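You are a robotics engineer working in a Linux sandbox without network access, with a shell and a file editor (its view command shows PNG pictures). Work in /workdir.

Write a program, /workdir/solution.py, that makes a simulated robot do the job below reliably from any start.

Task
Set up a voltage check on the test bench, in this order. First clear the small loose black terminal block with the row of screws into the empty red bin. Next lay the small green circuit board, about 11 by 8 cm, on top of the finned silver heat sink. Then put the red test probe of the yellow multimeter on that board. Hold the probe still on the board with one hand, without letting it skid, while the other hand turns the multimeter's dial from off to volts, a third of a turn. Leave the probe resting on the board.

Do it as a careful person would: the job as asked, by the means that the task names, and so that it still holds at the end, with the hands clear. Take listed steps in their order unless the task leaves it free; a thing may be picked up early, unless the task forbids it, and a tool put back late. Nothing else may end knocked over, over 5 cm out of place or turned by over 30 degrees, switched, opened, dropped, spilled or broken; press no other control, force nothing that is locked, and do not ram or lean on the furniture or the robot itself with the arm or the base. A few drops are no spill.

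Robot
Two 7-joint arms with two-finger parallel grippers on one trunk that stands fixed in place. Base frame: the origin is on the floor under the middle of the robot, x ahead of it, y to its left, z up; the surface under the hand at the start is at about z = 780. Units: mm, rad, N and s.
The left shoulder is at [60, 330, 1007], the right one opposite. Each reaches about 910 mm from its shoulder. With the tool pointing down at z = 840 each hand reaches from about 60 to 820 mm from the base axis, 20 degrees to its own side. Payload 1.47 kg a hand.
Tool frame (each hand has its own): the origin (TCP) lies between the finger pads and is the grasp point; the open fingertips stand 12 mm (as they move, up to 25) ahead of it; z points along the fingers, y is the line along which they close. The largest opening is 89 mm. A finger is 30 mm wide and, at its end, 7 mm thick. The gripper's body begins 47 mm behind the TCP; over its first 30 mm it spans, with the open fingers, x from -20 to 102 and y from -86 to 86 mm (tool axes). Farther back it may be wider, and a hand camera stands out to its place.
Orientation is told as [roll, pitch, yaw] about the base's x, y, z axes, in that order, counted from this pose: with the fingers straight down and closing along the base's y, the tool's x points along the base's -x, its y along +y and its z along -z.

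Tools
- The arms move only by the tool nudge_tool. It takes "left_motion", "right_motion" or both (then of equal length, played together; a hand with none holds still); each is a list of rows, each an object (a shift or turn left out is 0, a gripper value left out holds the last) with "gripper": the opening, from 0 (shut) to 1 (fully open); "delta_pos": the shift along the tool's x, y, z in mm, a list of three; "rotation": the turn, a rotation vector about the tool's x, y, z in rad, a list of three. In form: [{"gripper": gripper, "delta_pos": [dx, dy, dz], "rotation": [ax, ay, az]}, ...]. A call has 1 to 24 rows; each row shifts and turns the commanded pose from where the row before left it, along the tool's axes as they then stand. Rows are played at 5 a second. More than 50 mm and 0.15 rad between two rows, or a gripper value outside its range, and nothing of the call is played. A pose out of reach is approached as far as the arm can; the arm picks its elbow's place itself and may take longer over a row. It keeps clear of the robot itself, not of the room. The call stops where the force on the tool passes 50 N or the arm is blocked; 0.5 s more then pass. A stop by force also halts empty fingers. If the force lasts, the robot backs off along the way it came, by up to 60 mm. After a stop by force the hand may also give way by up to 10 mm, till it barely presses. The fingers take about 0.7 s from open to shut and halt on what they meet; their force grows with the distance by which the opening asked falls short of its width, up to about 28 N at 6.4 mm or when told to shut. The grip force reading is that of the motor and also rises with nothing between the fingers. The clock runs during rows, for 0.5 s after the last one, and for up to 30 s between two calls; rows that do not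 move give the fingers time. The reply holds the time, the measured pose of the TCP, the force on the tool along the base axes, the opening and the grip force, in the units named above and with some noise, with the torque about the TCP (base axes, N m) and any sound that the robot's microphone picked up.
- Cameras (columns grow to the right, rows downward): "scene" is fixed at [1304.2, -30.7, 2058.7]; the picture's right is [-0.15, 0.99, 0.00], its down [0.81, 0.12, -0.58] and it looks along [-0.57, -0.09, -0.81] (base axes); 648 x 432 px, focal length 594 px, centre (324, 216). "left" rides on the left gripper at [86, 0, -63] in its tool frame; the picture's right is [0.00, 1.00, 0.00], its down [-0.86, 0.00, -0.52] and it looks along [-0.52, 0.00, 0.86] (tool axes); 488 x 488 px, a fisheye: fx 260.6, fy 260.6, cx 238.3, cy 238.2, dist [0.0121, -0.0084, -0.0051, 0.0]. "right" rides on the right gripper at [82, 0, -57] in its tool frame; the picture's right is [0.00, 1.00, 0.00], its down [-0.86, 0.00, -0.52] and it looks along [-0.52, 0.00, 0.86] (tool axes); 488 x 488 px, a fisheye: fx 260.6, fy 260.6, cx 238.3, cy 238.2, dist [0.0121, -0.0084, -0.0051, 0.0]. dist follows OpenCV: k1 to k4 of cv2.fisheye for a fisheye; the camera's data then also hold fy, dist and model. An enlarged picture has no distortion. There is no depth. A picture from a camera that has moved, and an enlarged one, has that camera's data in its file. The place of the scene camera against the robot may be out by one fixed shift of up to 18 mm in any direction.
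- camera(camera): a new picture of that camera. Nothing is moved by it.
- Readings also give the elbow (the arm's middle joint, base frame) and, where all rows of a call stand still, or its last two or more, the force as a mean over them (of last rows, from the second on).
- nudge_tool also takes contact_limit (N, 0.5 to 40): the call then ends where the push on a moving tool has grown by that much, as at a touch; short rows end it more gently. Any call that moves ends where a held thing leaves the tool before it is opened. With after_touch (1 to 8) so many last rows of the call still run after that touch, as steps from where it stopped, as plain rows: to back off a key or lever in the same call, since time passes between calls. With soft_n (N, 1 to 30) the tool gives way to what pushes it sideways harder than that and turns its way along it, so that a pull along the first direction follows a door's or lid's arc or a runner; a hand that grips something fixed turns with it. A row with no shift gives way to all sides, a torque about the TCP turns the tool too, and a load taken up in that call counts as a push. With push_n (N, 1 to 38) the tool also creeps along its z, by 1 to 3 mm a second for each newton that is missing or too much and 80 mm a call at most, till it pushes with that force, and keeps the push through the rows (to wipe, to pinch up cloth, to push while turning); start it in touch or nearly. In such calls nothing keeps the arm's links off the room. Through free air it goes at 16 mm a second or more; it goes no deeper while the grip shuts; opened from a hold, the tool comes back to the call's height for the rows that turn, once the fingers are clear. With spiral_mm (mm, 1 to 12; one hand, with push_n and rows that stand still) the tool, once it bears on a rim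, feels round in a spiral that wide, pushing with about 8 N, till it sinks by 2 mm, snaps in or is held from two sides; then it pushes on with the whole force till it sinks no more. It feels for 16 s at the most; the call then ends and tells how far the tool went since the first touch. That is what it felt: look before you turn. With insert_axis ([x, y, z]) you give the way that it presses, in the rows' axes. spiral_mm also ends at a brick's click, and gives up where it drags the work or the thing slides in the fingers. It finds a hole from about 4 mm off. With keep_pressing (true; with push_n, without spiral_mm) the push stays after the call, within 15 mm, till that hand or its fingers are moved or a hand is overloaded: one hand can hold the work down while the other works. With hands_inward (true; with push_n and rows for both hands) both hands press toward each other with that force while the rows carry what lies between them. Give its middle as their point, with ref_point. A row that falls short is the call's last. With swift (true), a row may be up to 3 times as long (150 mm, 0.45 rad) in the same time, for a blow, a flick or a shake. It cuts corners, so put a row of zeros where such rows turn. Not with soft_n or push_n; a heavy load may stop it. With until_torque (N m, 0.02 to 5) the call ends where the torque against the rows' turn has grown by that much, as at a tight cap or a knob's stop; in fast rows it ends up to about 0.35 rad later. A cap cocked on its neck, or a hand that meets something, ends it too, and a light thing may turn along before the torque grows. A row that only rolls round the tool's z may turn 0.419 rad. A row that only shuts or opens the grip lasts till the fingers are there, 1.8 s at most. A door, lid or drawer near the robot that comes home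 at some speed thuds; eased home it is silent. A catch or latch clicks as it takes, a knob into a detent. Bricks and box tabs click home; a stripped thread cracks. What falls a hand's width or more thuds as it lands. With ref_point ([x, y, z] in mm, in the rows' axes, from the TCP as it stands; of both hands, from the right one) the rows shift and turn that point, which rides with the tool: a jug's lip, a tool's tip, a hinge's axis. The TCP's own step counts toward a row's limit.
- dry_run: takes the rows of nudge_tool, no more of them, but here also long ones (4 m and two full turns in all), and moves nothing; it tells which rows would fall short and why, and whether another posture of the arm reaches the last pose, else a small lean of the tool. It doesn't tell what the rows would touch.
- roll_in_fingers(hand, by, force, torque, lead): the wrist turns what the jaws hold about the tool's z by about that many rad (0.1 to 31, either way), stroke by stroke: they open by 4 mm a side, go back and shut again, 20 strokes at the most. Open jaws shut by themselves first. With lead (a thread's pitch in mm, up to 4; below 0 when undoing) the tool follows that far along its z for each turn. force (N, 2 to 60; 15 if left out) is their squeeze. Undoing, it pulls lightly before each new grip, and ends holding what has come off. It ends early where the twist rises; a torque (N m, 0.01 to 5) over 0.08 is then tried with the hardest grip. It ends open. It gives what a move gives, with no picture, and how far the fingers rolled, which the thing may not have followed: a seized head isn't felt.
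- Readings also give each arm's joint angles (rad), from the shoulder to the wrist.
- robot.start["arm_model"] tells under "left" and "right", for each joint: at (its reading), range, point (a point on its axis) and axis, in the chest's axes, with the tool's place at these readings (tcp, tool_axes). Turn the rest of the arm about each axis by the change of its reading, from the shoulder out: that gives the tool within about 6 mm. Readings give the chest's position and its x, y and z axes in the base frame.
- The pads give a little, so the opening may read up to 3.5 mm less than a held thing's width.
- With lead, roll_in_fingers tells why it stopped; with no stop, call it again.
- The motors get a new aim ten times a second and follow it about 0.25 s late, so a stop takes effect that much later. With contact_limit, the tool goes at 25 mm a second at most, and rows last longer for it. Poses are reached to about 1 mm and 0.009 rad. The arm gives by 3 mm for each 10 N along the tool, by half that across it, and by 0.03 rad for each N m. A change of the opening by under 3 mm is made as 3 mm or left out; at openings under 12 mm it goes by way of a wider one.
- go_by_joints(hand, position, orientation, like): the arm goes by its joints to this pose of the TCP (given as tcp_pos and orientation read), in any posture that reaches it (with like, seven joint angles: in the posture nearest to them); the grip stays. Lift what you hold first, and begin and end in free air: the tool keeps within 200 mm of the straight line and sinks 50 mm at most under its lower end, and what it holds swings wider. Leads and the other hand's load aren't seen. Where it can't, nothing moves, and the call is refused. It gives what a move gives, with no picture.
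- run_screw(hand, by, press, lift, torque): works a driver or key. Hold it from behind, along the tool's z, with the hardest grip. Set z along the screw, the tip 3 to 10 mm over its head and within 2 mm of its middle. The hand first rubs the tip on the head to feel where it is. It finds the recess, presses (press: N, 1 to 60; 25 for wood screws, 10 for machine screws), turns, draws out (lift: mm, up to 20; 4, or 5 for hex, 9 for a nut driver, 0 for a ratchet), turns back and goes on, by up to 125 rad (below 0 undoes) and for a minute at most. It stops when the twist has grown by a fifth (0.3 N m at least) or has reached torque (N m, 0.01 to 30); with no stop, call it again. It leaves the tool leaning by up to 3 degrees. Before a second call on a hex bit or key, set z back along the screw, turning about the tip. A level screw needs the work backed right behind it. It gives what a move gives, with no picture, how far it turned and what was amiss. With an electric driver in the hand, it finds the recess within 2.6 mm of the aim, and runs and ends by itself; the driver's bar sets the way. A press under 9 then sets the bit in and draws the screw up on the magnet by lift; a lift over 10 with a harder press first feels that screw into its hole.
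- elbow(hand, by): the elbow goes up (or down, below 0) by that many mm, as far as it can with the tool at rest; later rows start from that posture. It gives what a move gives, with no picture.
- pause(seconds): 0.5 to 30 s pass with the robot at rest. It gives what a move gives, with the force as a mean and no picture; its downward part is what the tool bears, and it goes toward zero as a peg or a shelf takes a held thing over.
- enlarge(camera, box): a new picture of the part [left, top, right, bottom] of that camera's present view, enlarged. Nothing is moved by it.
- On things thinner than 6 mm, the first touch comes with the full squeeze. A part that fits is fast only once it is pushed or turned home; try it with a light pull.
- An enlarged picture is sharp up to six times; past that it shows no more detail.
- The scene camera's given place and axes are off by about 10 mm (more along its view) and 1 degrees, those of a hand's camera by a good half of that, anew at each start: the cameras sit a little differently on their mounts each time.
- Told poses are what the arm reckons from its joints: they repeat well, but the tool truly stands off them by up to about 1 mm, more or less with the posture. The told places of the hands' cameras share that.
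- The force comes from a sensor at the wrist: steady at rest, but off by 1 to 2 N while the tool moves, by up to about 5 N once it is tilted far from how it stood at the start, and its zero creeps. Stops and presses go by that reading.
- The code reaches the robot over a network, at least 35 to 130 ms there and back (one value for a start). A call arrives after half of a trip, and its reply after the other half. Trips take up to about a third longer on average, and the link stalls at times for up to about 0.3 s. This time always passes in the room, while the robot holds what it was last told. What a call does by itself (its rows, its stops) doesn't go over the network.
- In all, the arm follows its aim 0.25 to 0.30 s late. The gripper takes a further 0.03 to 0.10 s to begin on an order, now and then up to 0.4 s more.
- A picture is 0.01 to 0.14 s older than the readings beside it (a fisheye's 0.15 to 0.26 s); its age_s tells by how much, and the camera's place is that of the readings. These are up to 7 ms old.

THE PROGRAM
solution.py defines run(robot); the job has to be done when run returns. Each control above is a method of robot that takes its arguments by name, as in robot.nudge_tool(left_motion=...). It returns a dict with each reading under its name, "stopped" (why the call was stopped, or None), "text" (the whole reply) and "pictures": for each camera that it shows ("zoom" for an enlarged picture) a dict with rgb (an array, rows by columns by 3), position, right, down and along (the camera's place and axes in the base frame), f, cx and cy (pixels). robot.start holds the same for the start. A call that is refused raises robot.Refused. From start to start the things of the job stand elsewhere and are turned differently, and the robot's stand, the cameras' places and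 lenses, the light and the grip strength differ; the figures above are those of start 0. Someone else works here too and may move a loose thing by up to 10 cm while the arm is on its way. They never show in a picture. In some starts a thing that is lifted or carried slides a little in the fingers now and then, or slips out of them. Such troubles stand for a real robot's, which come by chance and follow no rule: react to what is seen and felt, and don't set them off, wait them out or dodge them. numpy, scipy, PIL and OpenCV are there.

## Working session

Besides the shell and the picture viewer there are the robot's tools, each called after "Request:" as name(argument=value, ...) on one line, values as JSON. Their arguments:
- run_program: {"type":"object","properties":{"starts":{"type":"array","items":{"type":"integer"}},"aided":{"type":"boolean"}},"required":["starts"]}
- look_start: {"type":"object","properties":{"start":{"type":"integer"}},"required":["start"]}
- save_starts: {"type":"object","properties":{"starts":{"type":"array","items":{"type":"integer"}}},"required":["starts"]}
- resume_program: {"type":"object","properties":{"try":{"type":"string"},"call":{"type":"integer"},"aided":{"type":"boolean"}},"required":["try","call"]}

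Start 0 reads:
t: 0.0
left_tcp_pos: [384.7, 71.2, 1141.3]
left_orientation: [0.0, 0.0, -0.002]
left_ft_force: [0.0, 0.0, 0.0]
left_ft_torque: [0.0, 0.0, 0.0]
left_opening: 88.7
left_grasp_force: 0.1
left_joint angles: [0.773, -0.183, -0.086, 1.737, -0.016, 1.588, -2.456]
left_elbow: [62.1, 335.1, 1304.7]
right_tcp_pos: [362.8, -287.1, 1106.6]
right_orientation: [0.002, 0.0, 0.0]
right_ft_force: [0.0, 0.0, 0.0]
right_ft_torque: [0.0, 0.0, 0.0]
right_opening: 88.7
right_grasp_force: 0.0
right_joint angles: [1.3, -0.866, -0.672, 2.121, -0.501, 1.74, -2.41]
right_elbow: [39.1, -528.0, 1227.8]
chest position: [0.1, -0.1, 1007.1]
chest axes: [[1.0, -0.0002, 0.0], [0.0002, 1.0, 0.0], [0.0, 0.0, 1.0]]
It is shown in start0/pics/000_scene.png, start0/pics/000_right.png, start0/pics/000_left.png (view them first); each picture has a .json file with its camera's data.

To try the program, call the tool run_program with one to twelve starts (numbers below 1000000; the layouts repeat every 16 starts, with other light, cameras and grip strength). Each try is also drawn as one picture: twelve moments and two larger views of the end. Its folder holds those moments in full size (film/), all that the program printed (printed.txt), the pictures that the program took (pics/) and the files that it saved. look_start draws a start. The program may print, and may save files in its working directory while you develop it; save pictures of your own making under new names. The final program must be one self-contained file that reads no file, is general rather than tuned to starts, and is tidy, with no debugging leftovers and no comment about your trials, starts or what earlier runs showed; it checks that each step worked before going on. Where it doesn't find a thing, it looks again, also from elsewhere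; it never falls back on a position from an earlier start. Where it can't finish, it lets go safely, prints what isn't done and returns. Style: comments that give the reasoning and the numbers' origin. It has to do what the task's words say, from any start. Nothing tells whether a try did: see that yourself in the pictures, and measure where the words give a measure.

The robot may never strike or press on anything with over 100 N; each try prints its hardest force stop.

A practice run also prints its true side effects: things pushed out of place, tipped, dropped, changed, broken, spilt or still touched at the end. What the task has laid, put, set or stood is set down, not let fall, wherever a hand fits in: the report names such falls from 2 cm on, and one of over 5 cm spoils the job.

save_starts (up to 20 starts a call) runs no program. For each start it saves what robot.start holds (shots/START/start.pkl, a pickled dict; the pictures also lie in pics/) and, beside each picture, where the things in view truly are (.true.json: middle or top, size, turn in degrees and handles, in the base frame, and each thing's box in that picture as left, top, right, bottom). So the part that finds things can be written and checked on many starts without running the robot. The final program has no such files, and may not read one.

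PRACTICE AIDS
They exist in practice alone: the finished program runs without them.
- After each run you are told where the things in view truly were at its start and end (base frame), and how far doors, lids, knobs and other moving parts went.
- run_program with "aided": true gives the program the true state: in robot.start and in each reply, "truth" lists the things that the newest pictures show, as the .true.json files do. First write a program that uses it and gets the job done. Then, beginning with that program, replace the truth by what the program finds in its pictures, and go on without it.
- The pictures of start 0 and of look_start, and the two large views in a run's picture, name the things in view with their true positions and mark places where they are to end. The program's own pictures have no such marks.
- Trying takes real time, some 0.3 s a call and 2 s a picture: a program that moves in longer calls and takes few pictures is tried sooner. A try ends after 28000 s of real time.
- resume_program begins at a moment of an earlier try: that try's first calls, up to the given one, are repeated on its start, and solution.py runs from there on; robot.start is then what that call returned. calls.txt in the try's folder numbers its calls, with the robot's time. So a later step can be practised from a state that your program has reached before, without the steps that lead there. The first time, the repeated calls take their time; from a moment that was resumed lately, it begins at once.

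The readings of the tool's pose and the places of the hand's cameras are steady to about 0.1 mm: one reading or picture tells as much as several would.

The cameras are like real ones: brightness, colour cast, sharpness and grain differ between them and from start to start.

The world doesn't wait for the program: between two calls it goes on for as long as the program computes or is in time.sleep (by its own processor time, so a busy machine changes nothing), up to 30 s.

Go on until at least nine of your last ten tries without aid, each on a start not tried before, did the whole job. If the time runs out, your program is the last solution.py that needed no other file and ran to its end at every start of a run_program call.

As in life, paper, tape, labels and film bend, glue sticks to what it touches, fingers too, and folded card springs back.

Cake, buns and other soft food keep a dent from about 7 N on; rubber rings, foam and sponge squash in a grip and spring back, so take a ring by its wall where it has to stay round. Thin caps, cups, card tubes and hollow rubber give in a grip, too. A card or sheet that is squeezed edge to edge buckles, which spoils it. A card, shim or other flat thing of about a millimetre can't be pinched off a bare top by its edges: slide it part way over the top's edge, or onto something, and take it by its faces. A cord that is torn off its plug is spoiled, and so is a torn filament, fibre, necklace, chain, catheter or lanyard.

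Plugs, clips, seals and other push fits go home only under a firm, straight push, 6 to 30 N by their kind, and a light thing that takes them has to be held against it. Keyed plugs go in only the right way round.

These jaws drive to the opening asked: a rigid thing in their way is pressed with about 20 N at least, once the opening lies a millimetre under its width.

```bash
cd /workdir; ls -laR . | head -50; nproc; free -g; python3 -c "import cv2, numpy, scipy; print(cv2.__version__, numpy.__version__, scipy.__version__)"; python3 --version; pip list 2>/dev/null
```

```text
.:
total 16
drwxr-xr-x  4 agent agent 4096 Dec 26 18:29 .
drwxr-xr-x 22 root  root  4096 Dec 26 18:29 ..
drwxr-xr-x  2 agent agent 4096 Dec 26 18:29 pics
drwxr-xr-x  3 agent agent 4096 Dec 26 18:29 start0

./pics:
total 8
drwxr-xr-x 2 agent agent 4096 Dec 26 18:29 .
drwxr-xr-x 4 agent agent 4096 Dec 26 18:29 ..

./start0:
total 12
drwxr-xr-x 3 agent agent 4096 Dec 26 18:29 .
drwxr-xr-x 4 agent agent 4096 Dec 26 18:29 ..
drwxr-xr-x 2 agent agent 4096 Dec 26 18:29 pics

./start0/pics:
total 1000
drwxr-xr-x 2 agent agent   4096 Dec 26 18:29 .
drwxr-xr-x 3 agent agent   4096 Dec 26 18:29 ..
-rw-r--r-- 1 agent agent    266 Jan  1  1970 000_left.json
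-rw-r--r-- 1 agent agent 329159 Jan  1  1970 000_left.png
-rw-r--r-- 1 agent agent    266 Jan  1  1970 000_right.json
-rw-r--r-- 1 agent agent 303069 Jan  1  1970 000_right.png
-rw-r--r-- 1 agent agent    195 Jan  1  1970 000_scene.json
-rw-r--r-- 1 agent agent 367680 Jan  1  1970 000_scene.png
2
               total        used        free      shared  buff/cache   available
Mem:               3           0           3           0           0           3
Swap:              0           0           0
4.12.0 2.3.5 1.16.1
Python 3.13.15
```

View /workdir/start0/pics/000_scene.png

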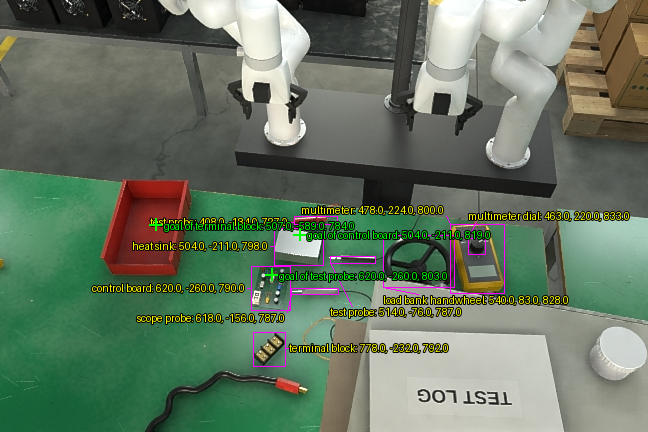

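View /workdir/start0/pics/000_right.png

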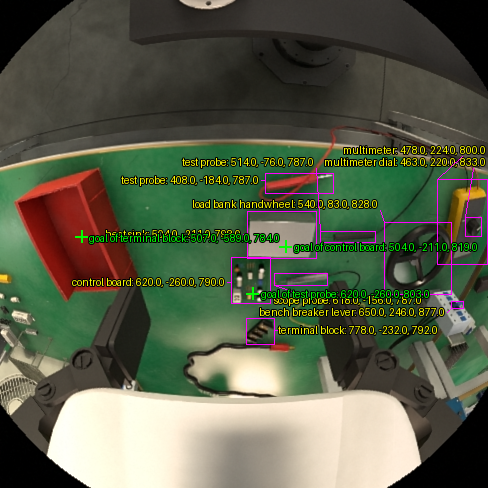

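View /workdir/start0/pics/000_left.png

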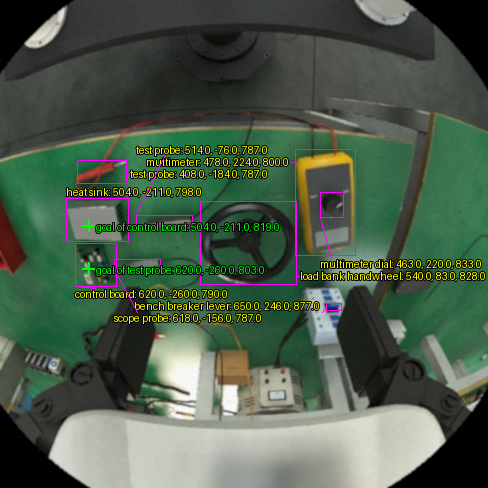

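Request:
save_starts(starts=[0,1,2,3,4,5,6,7,8,9,10,11,12,13,14,15])

```text
shots/0: start.pkl, pics/000_scene.true.json, pics/000_right.true.json, pics/000_left.true.json
shots/1: start.pkl, pics/000_scene.true.json, pics/000_right.true.json, pics/000_left.true.json
shots/2: start.pkl, pics/000_scene.true.json, pics/000_right.true.json, pics/000_left.true.json
shots/3: start.pkl, pics/000_scene.true.json, pics/000_right.true.json, pics/000_left.true.json
shots/4: start.pkl, pics/000_scene.true.json, pics/000_right.true.json, pics/000_left.true.json
shots/5: start.pkl, pics/000_scene.true.json, pics/000_right.true.json, pics/000_left.true.json
shots/6: start.pkl, pics/000_scene.true.json, pics/000_right.true.json, pics/000_left.true.json
shots/7: start.pkl, pics/000_scene.true.json, pics/000_right.true.json, pics/000_left.true.json
shots/8: start.pkl, pics/000_scene.true.json, pics/000_right.true.json, pics/000_left.true.json
shots/9: start.pkl, pics/000_scene.true.json, pics/000_right.true.json, pics/000_left.true.json
shots/10: start.pkl, pics/000_scene.true.json, pics/000_right.true.json, pics/000_left.true.json
shots/11: start.pkl, pics/000_scene.true.json, pics/000_right.true.json, pics/000_left.true.json
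shots/12: start.pkl, pics/000_scene.true.json, pics/000_right.true.json, pics/000_left.true.json
shots/13: start.pkl, pics/000_scene.true.json, pics/000_right.true.json, pics/000_left.true.json
shots/14: start.pkl, pics/000_scene.true.json, pics/000_right.true.json, pics/000_left.true.json
shots/15: start.pkl, pics/000_scene.true.json, pics/000_right.true.json, pics/000_left.true.json
```

```bash
cd /workdir; cat start0/pics/*.json; ls -R shots | head -40; ls pics | head
```

```text
{"position": [298.2, 70.7, 1205.5], "right": [0.0005, 1.0, 0.0013], "down": [0.8562, -0.0012, 0.5166], "along": [0.5166, 0.0009, -0.8562], "f": 260.6, "cx": 238.3, "cy": 238.2, "fy": 260.6, "dist": [0.0121, -0.0084, -0.0051, 0.0], "model": "fisheye", "age_s": 0.222}{"position": [280.2, -287.9, 1163.7], "right": [-0.0002, 1.0, 0.0017], "down": [0.856, -0.0007, 0.5169], "along": [0.5169, 0.0015, -0.856], "f": 260.6, "cx": 238.3, "cy": 238.2, "fy": 260.6, "dist": [0.0121, -0.0084, -0.0051, 0.0], "model": "fisheye", "age_s": 0.18}{"position": [1304.2, -30.7, 2058.7], "right": [-0.1473, 0.9891, 0.0], "down": [0.8059, 0.12, -0.5797], "along": [-0.5734, -0.0854, -0.8148], "f": 593.5, "cx": 324.0, "cy": 216.0, "age_s": 0.112}shots:
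0
1
10
11
12
13
14
15
2
3
4
5
6
7
8
9

shots/0:
pics
start.pkl

shots/0/pics:
000_left.json
000_left.png
000_left.true.json
000_right.json
000_right.png
000_right.true.json
000_scene.json
000_scene.png
000_scene.true.json

shots/1:
pics
start.pkl

shots/1/pics:
000_left.json
000_left.png
```

```bash
cd /workdir; cat shots/0/pics/000_right.true.json; echo; cat shots/0/pics/000_left.true.json; echo; python3 -c "
import pickle
d=pickle.load(open('shots/0/start.pkl','rb'))
for k,v in d.items():
    if k=='pictures':
        for c,p in v.items():
            print(c,{a:(b if a!='rgb' else b.shape) for a,b in p.items()})
    else: print(k,':',v)
"
```

```text
{"time_s": 0.0, "things": [{"name": "terminal block", "centre": [778.0, -232.0, 792.0], "size": [70.0, 30.0, 24.0], "yaw": 146.0, "tilt": 0, "foot_top_z": [780.0, 804.0], "box": [246, 318, 274, 344]}, {"name": "red reject bin", "top": [507.0, -589.0, 784.0], "size": [148.0, 228.0], "yaw": 97.0}, {"name": "control board", "centre": [620.0, -260.0, 790.0], "size": [110.0, 75.0, 20.0], "yaw": 0.0, "tilt": 0, "foot_top_z": [780.0, 800.0], "box": [231, 257, 270, 303]}, {"name": "heat sink", "centre": [504.0, -211.0, 798.0], "size": [70.0, 110.0, 36.0], "yaw": -2.0, "tilt": 0, "foot_top_z": [780.0, 816.0], "box": [247, 211, 316, 258]}, {"name": "test probe", "centre": [408.0, -184.0, 787.0], "size": [112.0, 13.0, 14.0], "yaw": 103.0, "tilt": 0, "foot_top_z": [780.0, 793.0], "box": [265, 173, 333, 193]}, {"name": "multimeter dial", "centre": [463.0, 220.0, 833.0], "handles": [[463.0, 221.0, 836.0]], "moves": "turns", "axis": [0.0, 0.0, -1.0], "pivot": [463.0, 221.0, 822.0], "now": 0.0, "shut_open": [0.0, 240.0], "box": [465, 217, 481, 236]}, {"name": "load bank handwheel", "centre": [540.0, 83.0, 828.0], "handles": [[540.0, 9.0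, 834.0]], "moves": "turns", "axis": [0.0, 0.0, -1.0], "pivot": [540.0, 83.0, 780.0], "now": 0.0, "shut_open": [0.0, 180.0], "box": [384, 222, 451, 294]}, {"name": "multimeter", "centre": [478.0, 224.0, 800.0], "size": [94.0, 180.0, 40.0], "yaw": -78.0, "tilt": 0, "foot_top_z": [780.0, 820.0], "box": [437, 179, 487, 264]}, {"name": "test probe", "centre": [514.0, -76.0, 787.0], "size": [112.0, 13.0, 14.0], "yaw": -85.0, "tilt": 0, "foot_top_z": [780.0, 793.0], "box": [320, 231, 375, 242]}, {"name": "bench breaker lever", "centre": [650.0, 246.0, 877.0], "handles": [[644.0, 246.0, 881.0]], "moves": "turns", "axis": [0.0, 1.0, 0.0], "pivot": [659.0, 246.0, 872.0], "now": 60.0, "shut_open": [0.0, 60.0], "box": [451, 301, 463, 308]}, {"name": "scope probe", "centre": [618.0, -156.0, 787.0], "size": [112.0, 13.0, 14.0], "yaw": -82.0, "tilt": 0, "foot_top_z": [780.0, 793.0], "box": [274, 273, 327, 285]}]}
{"time_s": 0.0, "things": [{"name": "terminal block", "centre": [778.0, -232.0, 792.0], "size": [70.0, 30.0, 24.0], "yaw": 146.0, "tilt": 0, "foot_top_z": [780.0, 804.0]}, {"name": "red reject bin", "top": [507.0, -589.0, 784.0], "size": [148.0, 228.0], "yaw": 97.0}, {"name": "control board", "centre": [620.0, -260.0, 790.0], "size": [110.0, 75.0, 20.0], "yaw": 0.0, "tilt": 0, "foot_top_z": [780.0, 800.0], "box": [75, 243, 116, 286]}, {"name": "heat sink", "centre": [504.0, -211.0, 798.0], "size": [70.0, 110.0, 36.0], "yaw": -2.0, "tilt": 0, "foot_top_z": [780.0, 816.0], "box": [66, 198, 128, 241]}, {"name": "test probe", "centre": [408.0, -184.0, 787.0], "size": [112.0, 13.0, 14.0], "yaw": 103.0, "tilt": 0, "foot_top_z": [780.0, 793.0], "box": [77, 160, 126, 183]}, {"name": "multimeter dial", "centre": [463.0, 220.0, 833.0], "handles": [[463.0, 221.0, 836.0]], "moves": "turns",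 "axis": [0.0, 0.0, -1.0], "pivot": [463.0, 221.0, 822.0], "now": 0.0, "shut_open": [0.0, 240.0], "box": [320, 192, 343, 217]}, {"name": "load bank handwheel", "centre": [540.0, 83.0, 828.0], "handles": [[540.0, 9.0, 834.0]], "moves": "turns", "axis": [0.0, 0.0, -1.0], "pivot": [540.0, 83.0, 780.0], "now": 0.0, "shut_open": [0.0, 180.0], "box": [200, 201, 296, 284]}, {"name": "multimeter", "centre": [478.0, 224.0, 800.0], "size": [94.0, 180.0, 40.0], "yaw": -78.0, "tilt": 0, "foot_top_z": [780.0, 820.0], "box": [295, 149, 355, 255]}, {"name": "test probe", "centre": [514.0, -76.0, 787.0], "size": [112.0, 13.0, 14.0], "yaw": -85.0, "tilt": 0, "foot_top_z": [780.0, 793.0], "box": [136, 215, 192, 226]}, {"name": "bench breaker lever", "centre": [650.0, 246.0, 877.0], "handles": [[644.0, 246.0, 881.0]], "moves": "turns", "axis": [0.0, 1.0, 0.0], "pivot": [659.0, 246.0, 872.0], "now": 60.0, "shut_open": [0.0, 60.0], "box": [326, 303, 341, 310]}, {"name": "scope probe", "centre": [618.0, -156.0, 787.0], "size": [112.0, 13.0, 14.0], "yaw": -82.0, "tilt": 0, "foot_top_z": [780.0, 793.0], "box": [114, 259, 160, 269]}]}
stopped : None
text : t: 0.0
left_tcp_pos: [384.7, 71.2, 1141.3]
left_orientation: [0.0, 0.0, -0.002]
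left_ft_force: [0.0, 0.0, 0.0]
left_ft_torque: [0.0, 0.0, 0.0]
left_opening: 88.7
left_grasp_force: 0.1
left_joint angles: [0.773, -0.183, -0.086, 1.737, -0.016, 1.588, -2.456]
left_elbow: [62.1, 335.1, 1304.7]
right_tcp_pos: [362.8, -287.1, 1106.6]
right_orientation: [0.002, 0.0, 0.0]
right_ft_force: [0.0, 0.0, 0.0]
right_ft_torque: [0.0, 0.0, 0.0]
right_opening: 88.7
right_grasp_force: 0.0
right_joint angles: [1.3, -0.866, -0.672, 2.121, -0.501, 1.74, -2.41]
right_elbow: [39.1, -528.0, 1227.8]
chest position: [0.1, -0.1, 1007.1]
chest axes: [[1.0, -0.0002, 0.0], [0.0002, 1.0, 0.0], [0.0, 0.0, 1.0]]
t : 0.0
left_tcp_pos : [384.7, 71.2, 1141.3]
left_orientation : [0.0, 0.0, -0.002]
left_ft_force : [0.0, 0.0, 0.0]
left_ft_torque : [0.0, 0.0, 0.0]
left_opening : 88.7
left_grasp_force : 0.1
left_joint angles : [0.773, -0.183, -0.086, 1.737, -0.016, 1.588, -2.456]
left_elbow : [62.1, 335.1, 1304.7]
right_tcp_pos : [362.8, -287.1, 1106.6]
right_orientation : [0.002, 0.0, 0.0]
right_ft_force : [0.0, 0.0, 0.0]
right_ft_torque : [0.0, 0.0, 0.0]
right_opening : 88.7
right_grasp_force : 0.0
right_joint angles : [1.3, -0.866, -0.672, 2.121, -0.501, 1.74, -2.41]
right_elbow : [39.1, -528.0, 1227.8]
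chest position : [0.1, -0.1, 1007.1]
chest axes : [[1.0, -0.0002, 0.0], [0.0002, 1.0, 0.0], [0.0, 0.0, 1.0]]
scene {'position': array([1304.2,  -30.7, 2058.7]), 'right': array([-0.1473,  0.9891,  0.    ]), 'down': array([ 0.8059,  0.12  , -0.5797]), 'along': array([-0.5734, -0.0854, -0.8148]), 'f': 593.5, 'cx': 324.0, 'cy': 216.0, 'age_s': 0.112, 'rgb': (432, 648, 3)}
right {'position': array([ 280.2, -287.9, 1163.7]), 'right': array([-2.0e-04,  1.0e+00,  1.7e-03]), 'down': array([ 8.560e-01, -7.000e-04,  5.169e-01]), 'along': array([ 0.5169,  0.0015, -0.856 ]), 'f': 260.6, 'cx': 238.3, 'cy': 238.2, 'fy': 260.6, 'dist': array([ 0.0121, -0.0084, -0.0051,  0.    ]), 'model': 'fisheye', 'age_s': 0.18, 'rgb': (488, 488, 3)}
left {'position': array([ 298.2,   70.7, 1205.5]), 'right': array([5.0e-04, 1.0e+00, 1.3e-03]), 'down': array([ 0.8562, -0.0012,  0.5166]), 'along': array([ 0.5166,  0.0009, -0.8562]), 'f': 260.6, 'cx': 238.3, 'cy': 238.2, 'fy': 260.6, 'dist': array([ 0.0121, -0.0084, -0.0051,  0.    ]), 'model': 'fisheye', 'age_s': 0.222, 'rgb': (488, 488, 3)}
arm_model : {'left': {'at': [0.77266, -0.18361, -0.08622, 1.73643, -0.01641, 1.58825, -2.45481], 'range': [[-3.05433, 3.05433], [-2.02458, 2.05949], [-3.05433, 3.05433], [-0.05236, 3.15905], [-3.05433, 3.05433], [-1.65806, 3.10669], [-3.05433, 3.05433]], 'point': [[60.0, 330.0, 0.0], [60.0, 330.0, 0.0], [21.7, 367.3, 288.1], [61.7, 334.7, 297.6], [326.0, 119.1, 381.0], [326.0, 119.1, 381.0], [384.8, 71.0, 284.0]], 'axis': [[0.0, 0.0, -1.0], [0.698, 0.7161, 0.0], [0.1308, -0.1275, -0.9832], [0.6348, 0.7725, -0.0157], [-0.7727, 0.6346, -0.0173], [0.6347, 0.7728, 0.0006], [-0.0002, -0.0006, 1.0]], 'slides': [False, False, False, False, False, False, False], 'tcp': [384.8, 71.1, 134.2], 'tool_axes': [[-1.0, 0.0008, -0.0002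], [0.0008, 1.0, 0.0006], [0.0002, 0.0006, -1.0]]}, 'right': {'at': [1.2994, -0.86586, -0.67108, 2.12058, -0.50091, 1.74044, -2.4103], 'range': [[-3.05433, 3.05433], [-2.02458, 2.05949], [-3.05433, 3.05433], [-0.05236, 3.15905], [-3.05433, 3.05433], [-1.65806, 3.10669], [-3.05433, 3.05433]], 'point': [[60.0, -330.0, 0.0], [60.0, -330.0, 0.0], [0.2, -545.0, 189.9], [38.8, -528.1, 221.2], [306.3, -338.1, 346.4], [306.3, -338.1, 346.4], [362.9, -287.3, 249.5]], 'axis': [[0.0, 0.0, 1.0], [-0.9634, 0.2681, 0.0], [-0.2042, -0.7337, 0.648], [-0.6464, 0.5982, 0.4736], [0.7335, 0.6581, 0.17], [-0.6679, 0.7443, 0.0005], [0.0005, 0.0012, -1.0]], 'slides': [False, False, False, False, False, False, False], 'tcp': [363.0, -287.1, 99.7], 'tool_axes': [[-1.0, 0.0, -0.0005], [0.0, 1.0, 0.0012], [0.0005, 0.0012, -1.0]]}}
```

```bash
cd /workdir; mkdir -p tmp; python3 -c "
from PIL import Image
for g in range(4):
    W=Image.new('RGB',(648*2,432*2))
    for i in range(4):
        W.paste(Image.open(f'shots/{g*4+i}/pics/000_scene.png'),(648*(i%2),432*(i//2)))
    W.save(f'tmp/scene{g}.png')
"
```

```text
(no output)
```

View /workdir/tmp/scene0.png

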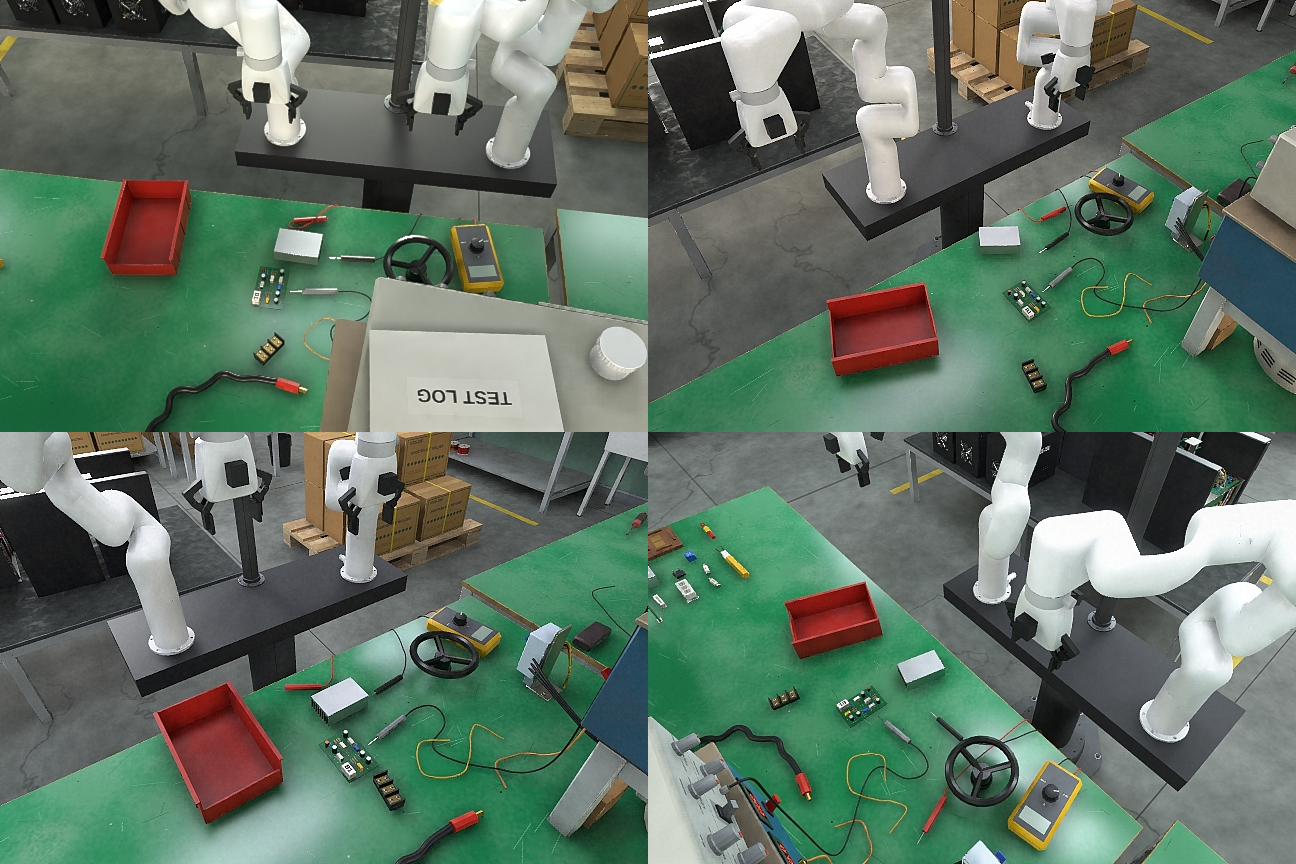

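View /workdir/tmp/scene1.png

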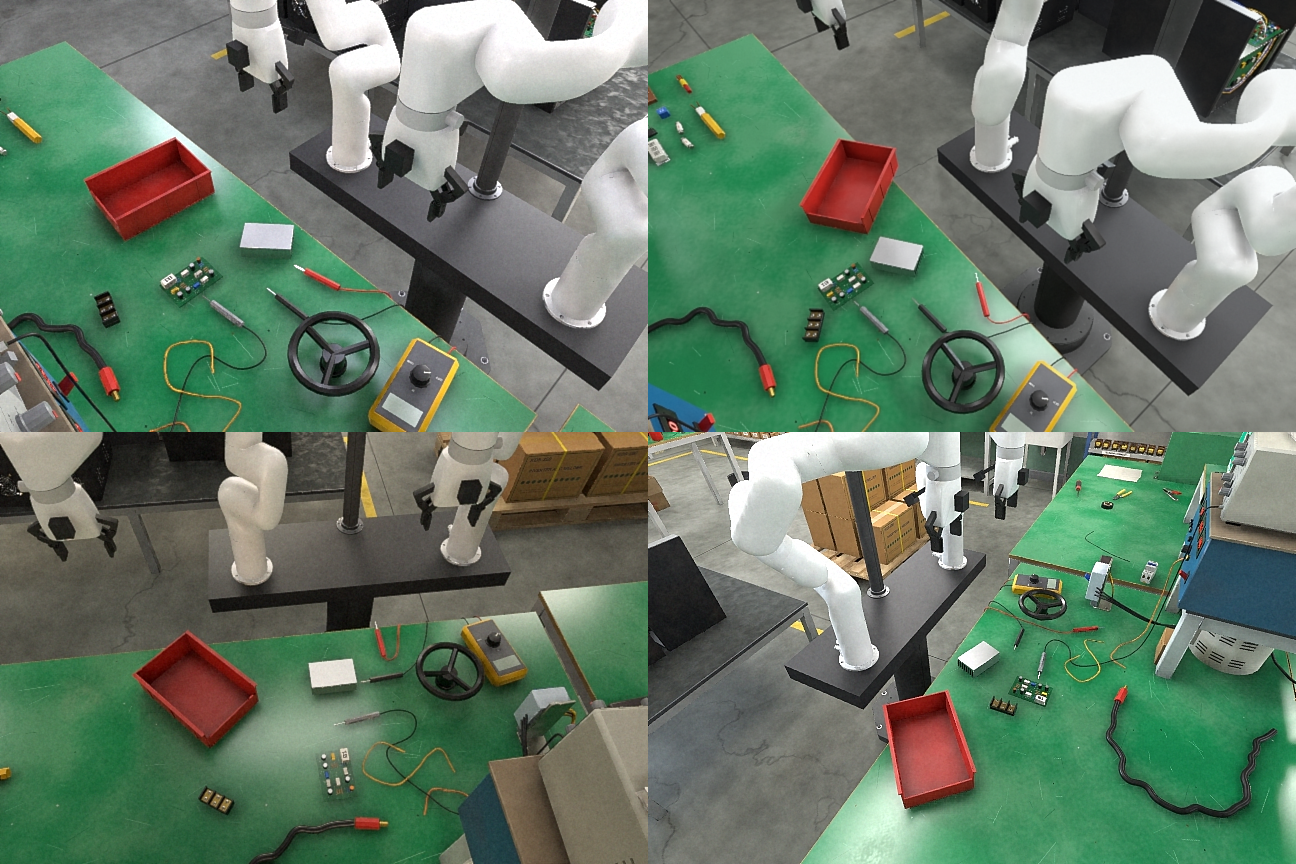

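View /workdir/tmp/scene2.png

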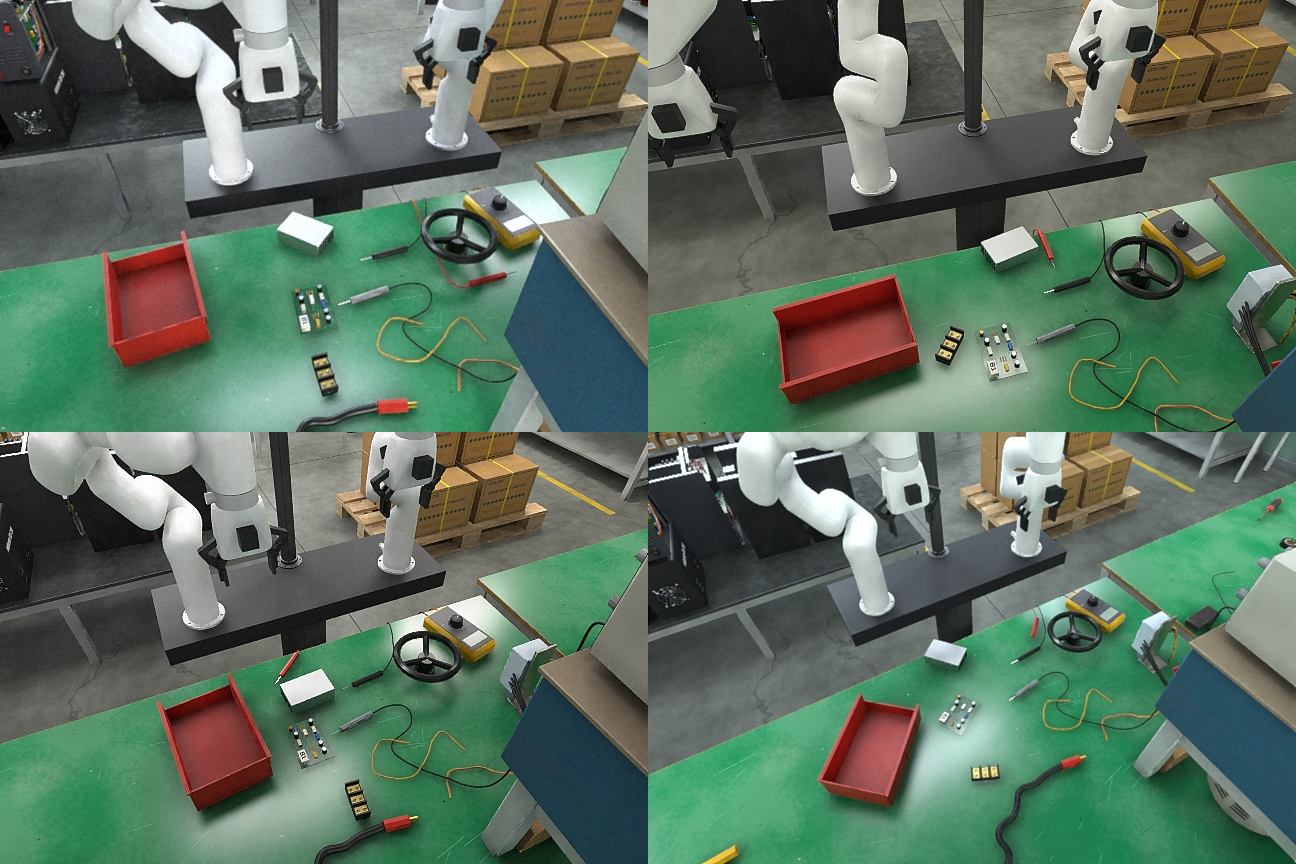

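View /workdir/tmp/scene3.png

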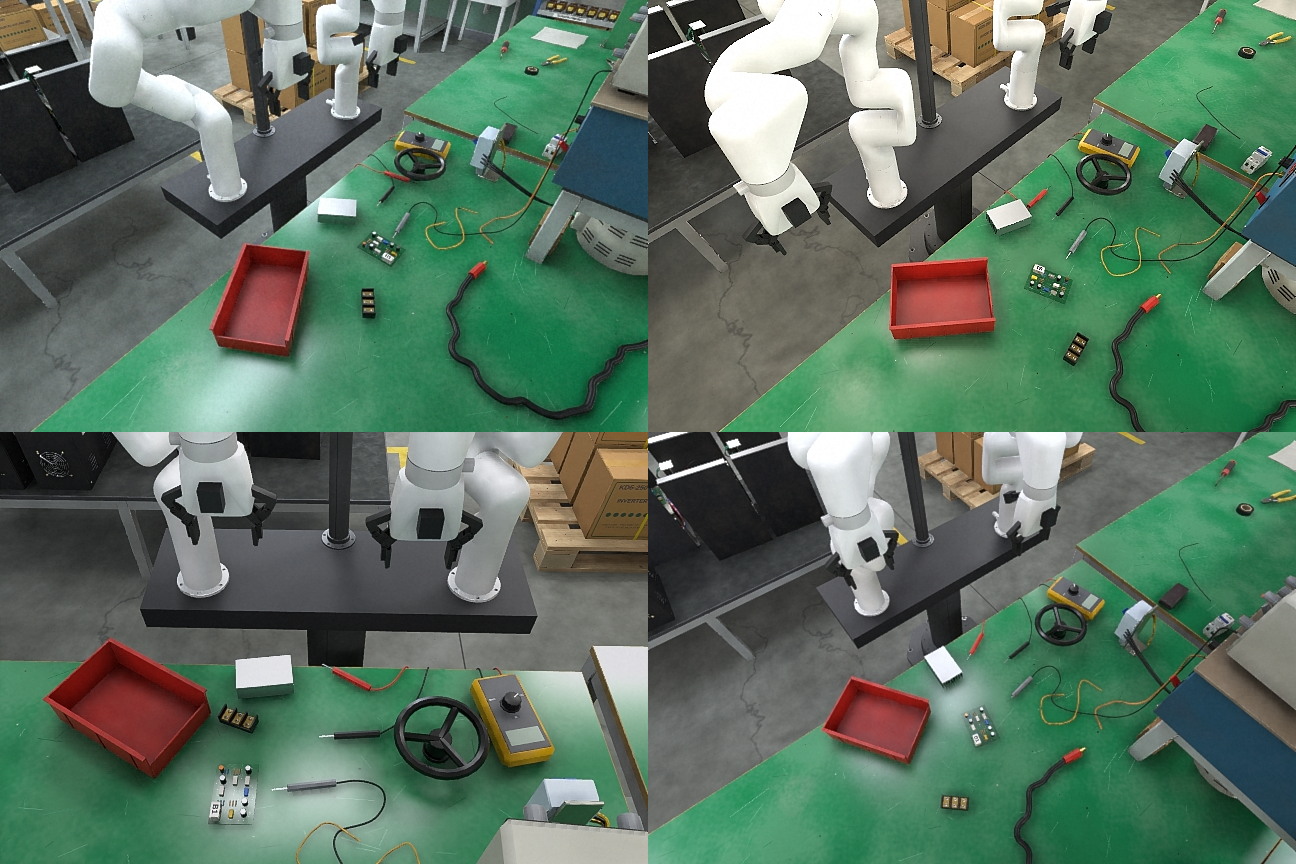

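```bash
cd /workdir; cat > tmp/tr.py <<'E'
import json,pickle,sys
def things(s):
    out={}
    for c in ['scene','right','left']:
        for t in json.load(open(f'/workdir/shots/{s}/pics/000_{c}.true.json'))['things']:
            p=t.get('centre',t.get('top'))
            out[(t['name'],tuple(p))]=t
    return list(out.values())
if __name__=='__main__':
  for s in map(int,sys.argv[1:]):
    d=pickle.load(open(f'/workdir/shots/{s}/start.pkl','rb'))
    print('---',s,d['left_tcp_pos'],d['right_tcp_pos'],d['chest position'],d['pictures']['scene']['position'])
    for t in sorted(things(s),key=lambda t:t['name']):
        print('  ',t['name'][:16],[int(v) for v in t.get('centre',t.get('top'))],[int(v) for v in t.get('size',[])],t.get('yaw',''),t.get('now',''))
E
python3 tmp/tr.py $(seq 0 15)
```

```text
--- 0 [384.7, 71.2, 1141.3] [362.8, -287.1, 1106.6] [0.1, -0.1, 1007.1] [1304.2  -30.7 2058.7]
   bench breaker le [650, 246, 877] []  60.0
   control board [620, -260, 790] [110, 75, 20] 0.0 
   heat sink [504, -211, 798] [70, 110, 36] -2.0 
   load bank handwh [540, 83, 828] []  0.0
   multimeter [478, 224, 800] [94, 180, 40] -78.0 
   multimeter dial [463, 220, 833] []  0.0
   red reject bin [507, -589, 784] [148, 228] 97.0 
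   scope probe [618, -156, 787] [112, 13, 14] -82.0 
   terminal block [778, -232, 792] [70, 30, 24] 146.0 
   test probe [408, -184, 787] [112, 13, 14] 103.0 
   test probe [514, -76, 787] [112, 13, 14] -85.0 
--- 1 [381.8, 87.0, 1095.4] [281.3, -663.6, 1193.2] [0.1, 0.3, 1007.1] [1282.9 -870.8 1975.7]
   bench breaker le [700, 246, 877] []  60.0
   control board [670, -260, 790] [110, 75, 20] 0.0 
   heat sink [475, -200, 798] [70, 110, 36] -34.0 
   load bank handwh [590, 83, 828] []  0.0
   multimeter [528, 224, 800] [94, 180, 40] -78.0 
   multimeter dial [513, 221, 833] []  0.0
   probe lead [417, 118, 693] []  
   red reject bin [552, -609, 784] [148, 228] -22.0 
   terminal block [846, -384, 792] [70, 30, 24] 166.0 
   test probe [477, 15, 787] [112, 13, 14] 86.0 
   test probe [564, -76, 787] [112, 13, 14] -85.0 
--- 2 [379.3, 97.3, 1111.2] [333.9, -204.4, 1176.3] [0.1, 0.1, 1007.0] [1088.  -508.  1547.5]
   control board [670, -160, 790] [110, 75, 20] 0.0 
   heat sink [550, -97, 798] [70, 110, 36] 0.0 
   load bank handwh [590, 183, 828] []  0.0
   multimeter [528, 324, 800] [94, 180, 40] -78.0 
   multimeter dial [513, 321, 833] []  0.0
   probe lead [417, 219, 693] []  
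   red reject bin [529, -381, 784] [148, 228] 90.0 
   terminal block [782, -147, 792] [70, 30, 24] 170.0 
   test probe [451, -150, 787] [112, 13, 14] -123.0 
   test probe [564, 24, 787] [112, 13, 14] -85.0 
--- 3 [378.0, 101.9, 1102.6] [308.7, -643.5, 1119.1] [0.1, 0.0, 1007.0] [ 819.7  402.5 1768.2]
   bench breaker le [650, 296, 877] []  60.0
   control board [640, -217, 790] [110, 75, 20] -2.0 
   heat sink [459, -196, 798] [70, 110, 36] -105.0 
   load bank handwh [540, 133, 828] []  0.0
   multimeter [478, 274, 800] [94, 180, 40] -78.0 
   multimeter dial [463, 270, 833] []  0.0
   parts bin [545, -496, 817] [160, 240, 75] 70.0 
   probe lead [390, 159, 693] []  
   probe lead [367, 169, 693] []  
   red reject bin [545, -496, 784] [148, 228] 70.0 
   scope probe [618, -106, 787] [112, 13, 14] -82.0 
   terminal block [779, -365, 792] [70, 30, 24] -11.0 
   test probe [686, 130, 787] [112, 13, 14] 20.0 
   test probe [514, -26, 787] [112, 13, 14] -85.0 
--- 4 [382.1, 84.0, 1123.2] [365.9, -283.2, 1116.6] [-0.0, 0.0, 1006.9] [ 870.5  386.6 1700.7]
   bench breaker le [650, 246, 877] []  60.0
   control board [620, -260, 790] [110, 75, 20] 0.0 
   heat sink [440, -221, 798] [70, 110, 36] 42.0 
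   load bank handwh [540, 83, 828] []  0.0
   multimeter [478, 224, 800] [94, 180, 40] -78.0 
   multimeter dial [463, 220, 833] []  0.0
   parts bin [538, -530, 817] [160, 240, 75] 86.0 
   probe lead [367, 119, 693] []  
   red reject bin [538, -530, 784] [148, 228] 86.0 
   scope probe [618, -156, 787] [112, 13, 14] -82.0 
   terminal block [782, -315, 792] [70, 30, 24] -104.0 
   test probe [425, -81, 787] [112, 13, 14] -76.0 
   test probe [514, -76, 787] [112, 13, 14] -85.0 
--- 5 [365.1, 141.5, 1164.2] [321.1, -633.6, 1107.7] [-0.1, -0.0, 1007.1] [ 710.8  374.8 1762.3]
   bench breaker le [650, 296, 877] []  60.0
   control board [620, -210, 790] [110, 75, 20] 0.0 
   heat sink [485, -189, 798] [70, 110, 36] 36.0 
   load bank handwh [540, 133, 828] []  0.0
   multimeter [478, 274, 800] [94, 180, 40] -78.0 
   multimeter dial [463, 270, 833] []  0.0
   parts bin [454, -438, 817] [160, 240, 75] 127.0 
   red reject bin [454, -438, 784] [148, 228] 127.0 
   terminal block [725, -166, 792] [70, 30, 24] 49.0 
   test probe [390, 13, 787] [112, 13, 14] -117.0 
   test probe [514, -26, 787] [112, 13, 14] -85.0 
--- 6 [378.8, 97.8, 1162.6] [302.9, -648.5, 1089.5] [-0.1, 0.1, 1007.2] [1076.6 -257.3 1783.8]
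   bench breaker le [650, 296, 877] []  60.0
   control board [741, -173, 790] [110, 75, 20] -178.0 
   heat sink [500, -147, 798] [70, 110, 36] 0.0 
   load bank handwh [540, 133, 828] []  0.0
   multimeter [478, 274, 800] [94, 180, 40] -78.0 
   multimeter dial [463, 270, 833] []  0.0
   parts bin [502, -472, 817] [160, 240, 75] 133.0 
   red reject bin [502, -472, 784] [148, 228] 133.0 
   terminal block [768, -433, 792] [70, 30, 24] -123.0 
   test probe [394, -6, 787] [112, 13, 14] -179.0 
   test probe [514, -26, 787] [112, 13, 14] -85.0 
--- 7 [377.5, 102.7, 1128.2] [335.7, -200.0, 1161.2] [-0.0, 0.0, 1007.0] [ 756.8 -929.2 1601.6]
   bench breaker le [650, 246, 877] []  60.0
   control board [620, -260, 790] [110, 75, 20] 0.0 
   heat sink [439, -221, 798] [70, 110, 36] 159.0 
   load bank handwh [540, 83, 828] []  0.0
   multimeter [478, 224, 800] [94, 180, 40] -78.0 
   multimeter dial [463, 221, 833] []  0.0
   probe lead [401, 99, 705] []  
   probe lead [368, 119, 693] []  
   red reject bin [456, -554, 784] [148, 228] 43.0 
   terminal block [572, -349, 792] [70, 30, 24] 3.0 
   test probe [711, 79, 787] [112, 13, 14] 34.0 
   test probe [514, -76, 787] [112, 13, 14] -85.0 
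--- 8 [364.4, 142.5, 1113.9] [401.5, -229.9, 1099.8] [0.0, -0.1, 1007.0] [1218.  -318.8 1614. ]
   bench breaker le [650, 296, 877] []  60.0
   control board [620, -210, 790] [110, 75, 20] 0.0 
   heat sink [419, -185, 798] [70, 110, 36] -43.0 
   load bank handwh [540, 133, 828] []  0.0
   multimeter [478, 274, 800] [94, 180, 40] -78.0 
   multimeter dial [463, 270, 833] []  0.0
   parts bin [534, -514, 817] [160, 240, 75] -82.0 
   probe lead [400, 156, 705] []  
   probe lead [368, 169, 693] []  
   red reject bin [534, -514, 784] [148, 228] -82.0 
   scope probe [618, -106, 787] [112, 13, 14] -82.0 
   terminal block [770, -223, 792] [70, 30, 24] -177.0 
   test probe [635, 176, 787] [112, 13, 14] 94.0 
   test probe [514, -26, 787] [112, 13, 14] -85.0 
--- 9 [358.2, 157.4, 1151.9] [337.3, -618.9, 1114.0] [0.1, 0.0, 1007.0] [1116.3 -348.2 1663.9]
   control board [670, -160, 790] [110, 75, 20] 0.0 
   heat sink [441, -65, 798] [70, 110, 36] -168.0 
   load bank handwh [590, 183, 828] []  0.0
   multimeter [528, 324, 800] [94, 180, 40] -78.0 
   multimeter dial [513, 320, 833] []  0.0
   parts bin [581, -441, 817] [160, 240, 75] 5.0 
   red reject bin [581, -441, 784] [148, 228] 5.0 
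   terminal block [637, -252, 792] [70, 30, 24] -39.0 
   test probe [457, 23, 787] [112, 13, 14] -3.0 
   test probe [564, 24, 787] [112, 13, 14] -85.0 
--- 10 [370.4, 128.1, 1145.5] [398.0, -236.9, 1096.6] [-0.0, -0.0, 1006.9] [1109.4 -357.5 1615.3]
   bench breaker le [650, 296, 877] []  60.0
   control board [620, -210, 790] [110, 75, 20] 0.0 
   heat sink [499, -165, 798] [70, 110, 36] -176.0 
   load bank handwh [540, 133, 828] []  0.0
   multimeter [478, 274, 800] [94, 180, 40] -78.0 
   multimeter dial [463, 270, 833] []  0.0
   parts bin [552, -396, 817] [160, 240, 75] -85.0 
   red reject bin [552, -396, 784] [148, 228] -85.0 
   scope probe [618, -106, 787] [112, 13, 14] -82.0 
   terminal block [784, -172, 792] [70, 30, 24] -7.0 
   test probe [402, -184, 787] [112, 13, 14] -49.0 
   test probe [514, -26, 787] [112, 13, 14] -85.0 
--- 11 [374.2, 115.5, 1101.9] [311.9, -237.7, 1171.9] [0.1, 0.0, 1007.0] [1137.8 -512.1 1719.6]
   bench breaker le [700, 296, 877] []  60.0
   control board [641, -296, 790] [110, 75, 20] -60.0 
   heat sink [449, -240, 798] [70, 110, 36] 130.0 
   load bank handwh [590, 133, 828] []  0.0
   multimeter [528, 274, 800] [94, 180, 40] -78.0 
   multimeter dial [513, 271, 833] []  0.0
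   probe lead [417, 169, 693] []  
   red reject bin [636, -532, 784] [148, 228] -132.0 
   terminal block [821, -322, 792] [70, 30, 24] -114.0 
   test probe [493, 58, 787] [112, 13, 14] -44.0 
   test probe [564, -26, 787] [112, 13, 14] -85.0 
--- 12 [388.9, 44.9, 1094.2] [350.9, -301.7, 1145.5] [0.1, 0.0, 1007.0] [ 921.2 -881.4 1580.5]
   bench breaker le [650, 246, 877] []  60.0
   control board [620, -260, 790] [110, 75, 20] 0.0 
   heat sink [445, -230, 798] [70, 110, 36] -57.0 
   load bank handwh [540, 83, 828] []  0.0
   multimeter [478, 224, 800] [94, 180, 40] -78.0 
   multimeter dial [463, 220, 833] []  0.0
   probe lead [367, 119, 693] []  
   red reject bin [502, -580, 784] [148, 228] 30.0 
   scope probe [618, -156, 787] [112, 13, 14] -82.0 
   terminal block [692, -430, 792] [70, 30, 24] -53.0 
   test probe [506, 32, 788] [112, 13, 14] 12.0 
   test probe [515, -76, 787] [112, 13, 14] -85.0 
--- 13 [376.1, 108.8, 1164.0] [295.4, -653.6, 1096.3] [0.1, -0.0, 1006.8] [ 828.3 -736.9 1747.6]
   bench breaker le [650, 296, 877] []  60.0
   control board [637, -252, 790] [110, 75, 20] -160.0 
   heat sink [426, -169, 798] [70, 110, 36] 158.0 
   load bank handwh [540, 133, 828] []  0.0
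   multimeter [478, 274, 800] [94, 180, 40] -78.0 
   multimeter dial [463, 270, 833] []  0.0
   parts bin [480, -482, 817] [160, 240, 75] 139.0 
   red reject bin [480, -482, 784] [148, 228] 139.0 
   terminal block [788, -346, 792] [70, 30, 24] -81.0 
   test probe [436, -35, 787] [112, 13, 14] 91.0 
   test probe [514, -26, 787] [112, 13, 14] -85.0 
--- 14 [372.7, 121.6, 1097.3] [345.5, -183.5, 1115.6] [-0.1, 0.0, 1007.0] [1041.1  -13.  1683.7]
   bench breaker le [650, 346, 877] []  60.0
   control board [632, -175, 790] [110, 75, 20] 0.0 
   heat sink [392, -144, 798] [70, 110, 36] 8.0 
   load bank handwh [540, 183, 828] []  0.0
   multimeter [478, 324, 800] [94, 180, 40] -78.0 
   multimeter dial [463, 320, 833] []  0.0
   parts bin [479, -384, 817] [160, 240, 75] 150.0 
   probe lead [367, 219, 693] []  
   red reject bin [479, -384, 784] [148, 228] 150.0 
   scope probe [618, -56, 787] [112, 13, 14] -82.0 
   terminal block [487, -185, 792] [70, 30, 24] 70.0 
   test probe [379, 17, 787] [112, 13, 14] -121.0 
   test probe [514, 24, 787] [112, 13, 14] -85.0 
--- 15 [462.1, 23.2, 1114.8] [354.9, -378.8, 1171.3] [-0.1, -0.1, 1007.1] [ 968.3 -549.6 1800.4]
   bench breaker le [700, 246, 877] []  60.0
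   control board [684, -317, 790] [110, 75, 20] -15.0 
   heat sink [470, -293, 798] [70, 110, 36] -94.0 
   load bank handwh [590, 83, 828] []  0.0
   multimeter [528, 224, 800] [94, 180, 40] -78.0 
   multimeter dial [513, 221, 833] []  0.0
   parts bin [508, -536, 817] [160, 240, 75] 124.0 
   probe lead [417, 119, 693] []  
   red reject bin [508, -536, 784] [148, 228] 124.0 
   scope lead [853, -12, 919] []  
   scope probe [668, -155, 787] [112, 13, 14] -82.0 
   terminal block [806, -494, 792] [70, 30, 24] -132.0 
   test probe [466, -167, 787] [112, 13, 14] -64.0 
   test probe [564, -76, 787] [112, 13, 14] -85.0 
```

```bash
cd /workdir; cat > tmp/lib0.py <<'E'
import numpy as np, time, pickle
from scipy.spatial.transform import Rotation as Rot
R0=np.diag([-1.,1,-1])
def ori(o): return Rot.from_euler('xyz',o).as_matrix()@R0
class B:
    def __init__(s,robot):
        s.r=robot; s.last=robot.start; s.truth={}
        s.take(robot.start)
    def take(s,r):
        s.last=r
        return r
    def pose(s,h): return np.array(s.last[h+'_tcp_pos'],float),ori(s.last[h+'_orientation'])
    def rows(s,h,p,R,step=40,ang=.14,grip=None,n=None):
        p0,Ra=s.pose(h)
        rv=Rot.from_matrix(Ra.T@R).as_rotvec()
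        n=n or max(1,int(np.ceil(max(np.linalg.norm(p-p0)/step,np.linalg.norm(rv)/ang))))
        out=[];Rc=Ra
        for i in range(n):
            row={'delta_pos':(Rc.T@(p-p0)/n).tolist(),'rotation':(rv/n).tolist()}
            if grip is not None: row['gripper']=grip
            out.append(row);Rc=Rc@Rot.from_rotvec(rv/n).as_matrix()
        return out
    def move(s,h,p,R,step=40,ang=.14,grip=None,**k):
        rows=s.rows(h,np.array(p,float),R,step,ang,grip)
        for i in range(0,len(rows),24):
            r=s.take(s.r.nudge_tool(**{h+'_motion':rows[i:i+24]},**k))
            if r['stopped']: break
        return r
def yawR(deg,tilt=0): return Rot.from_euler('z',deg,degrees=True).as_matrix()@Rot.from_euler('y',tilt,degrees=True).as_matrix()@R0
E
cat tmp/lib0.py > solution.py; cat >> solution.py <<'E'
def run(robot):
    b=B(robot)
    print(robot.start.keys())
    print(robot.start['truth'])
    t=time.time()
    r=b.move('right',[620,-260,900],yawR(0))
    print(time.time()-t, r.keys(), r['text'], r['pictures'].keys())
    t=time.time()
    r=robot.camera(camera='right'); print(time.time()-t,r['text'], r.keys())
    r=robot.enlarge(camera='right',box=[170,90,310,230]); print(r['text'],{k:(v if k!='rgb' else v.shape) for k,v in r['pictures']['zoom'].items()})
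    r=robot.enlarge(camera='right',box=[0,0,488,488]); print(r['text'],{k:(v if k!='rgb' else v.shape) for k,v in r['pictures']['zoom'].items()})
    for tgt in ([778,-232,800],[846,-384,800]):
        r=robot.dry_run(right_motion=b.rows('right',np.array(tgt,float),yawR(0),n=1)); print(r)
    r=b.move('right',[640,-260,850],yawR(0))
    r=robot.enlarge(camera='right',box=[130,90,350,310])
    r=b.move('right',[640,-260,900],yawR(0))
    r=b.move('right',[450,-200,900],yawR(0))
    r=robot.enlarge(camera='right',box=[130,50,350,270])
    r=b.move('left',[480,220,920],yawR(0))
    r=robot.enlarge(camera='left',box=[160,90,320,250])
    r=robot.enlarge(camera='scene',box=[240,240,320,320]); print(r['text'],{k:(v if k!='rgb' else v.shape) for k,v in r['pictures']['zoom'].items()})
    r=robot.pause(seconds=0.5); print(r)
E
```

```text
(no output)
```

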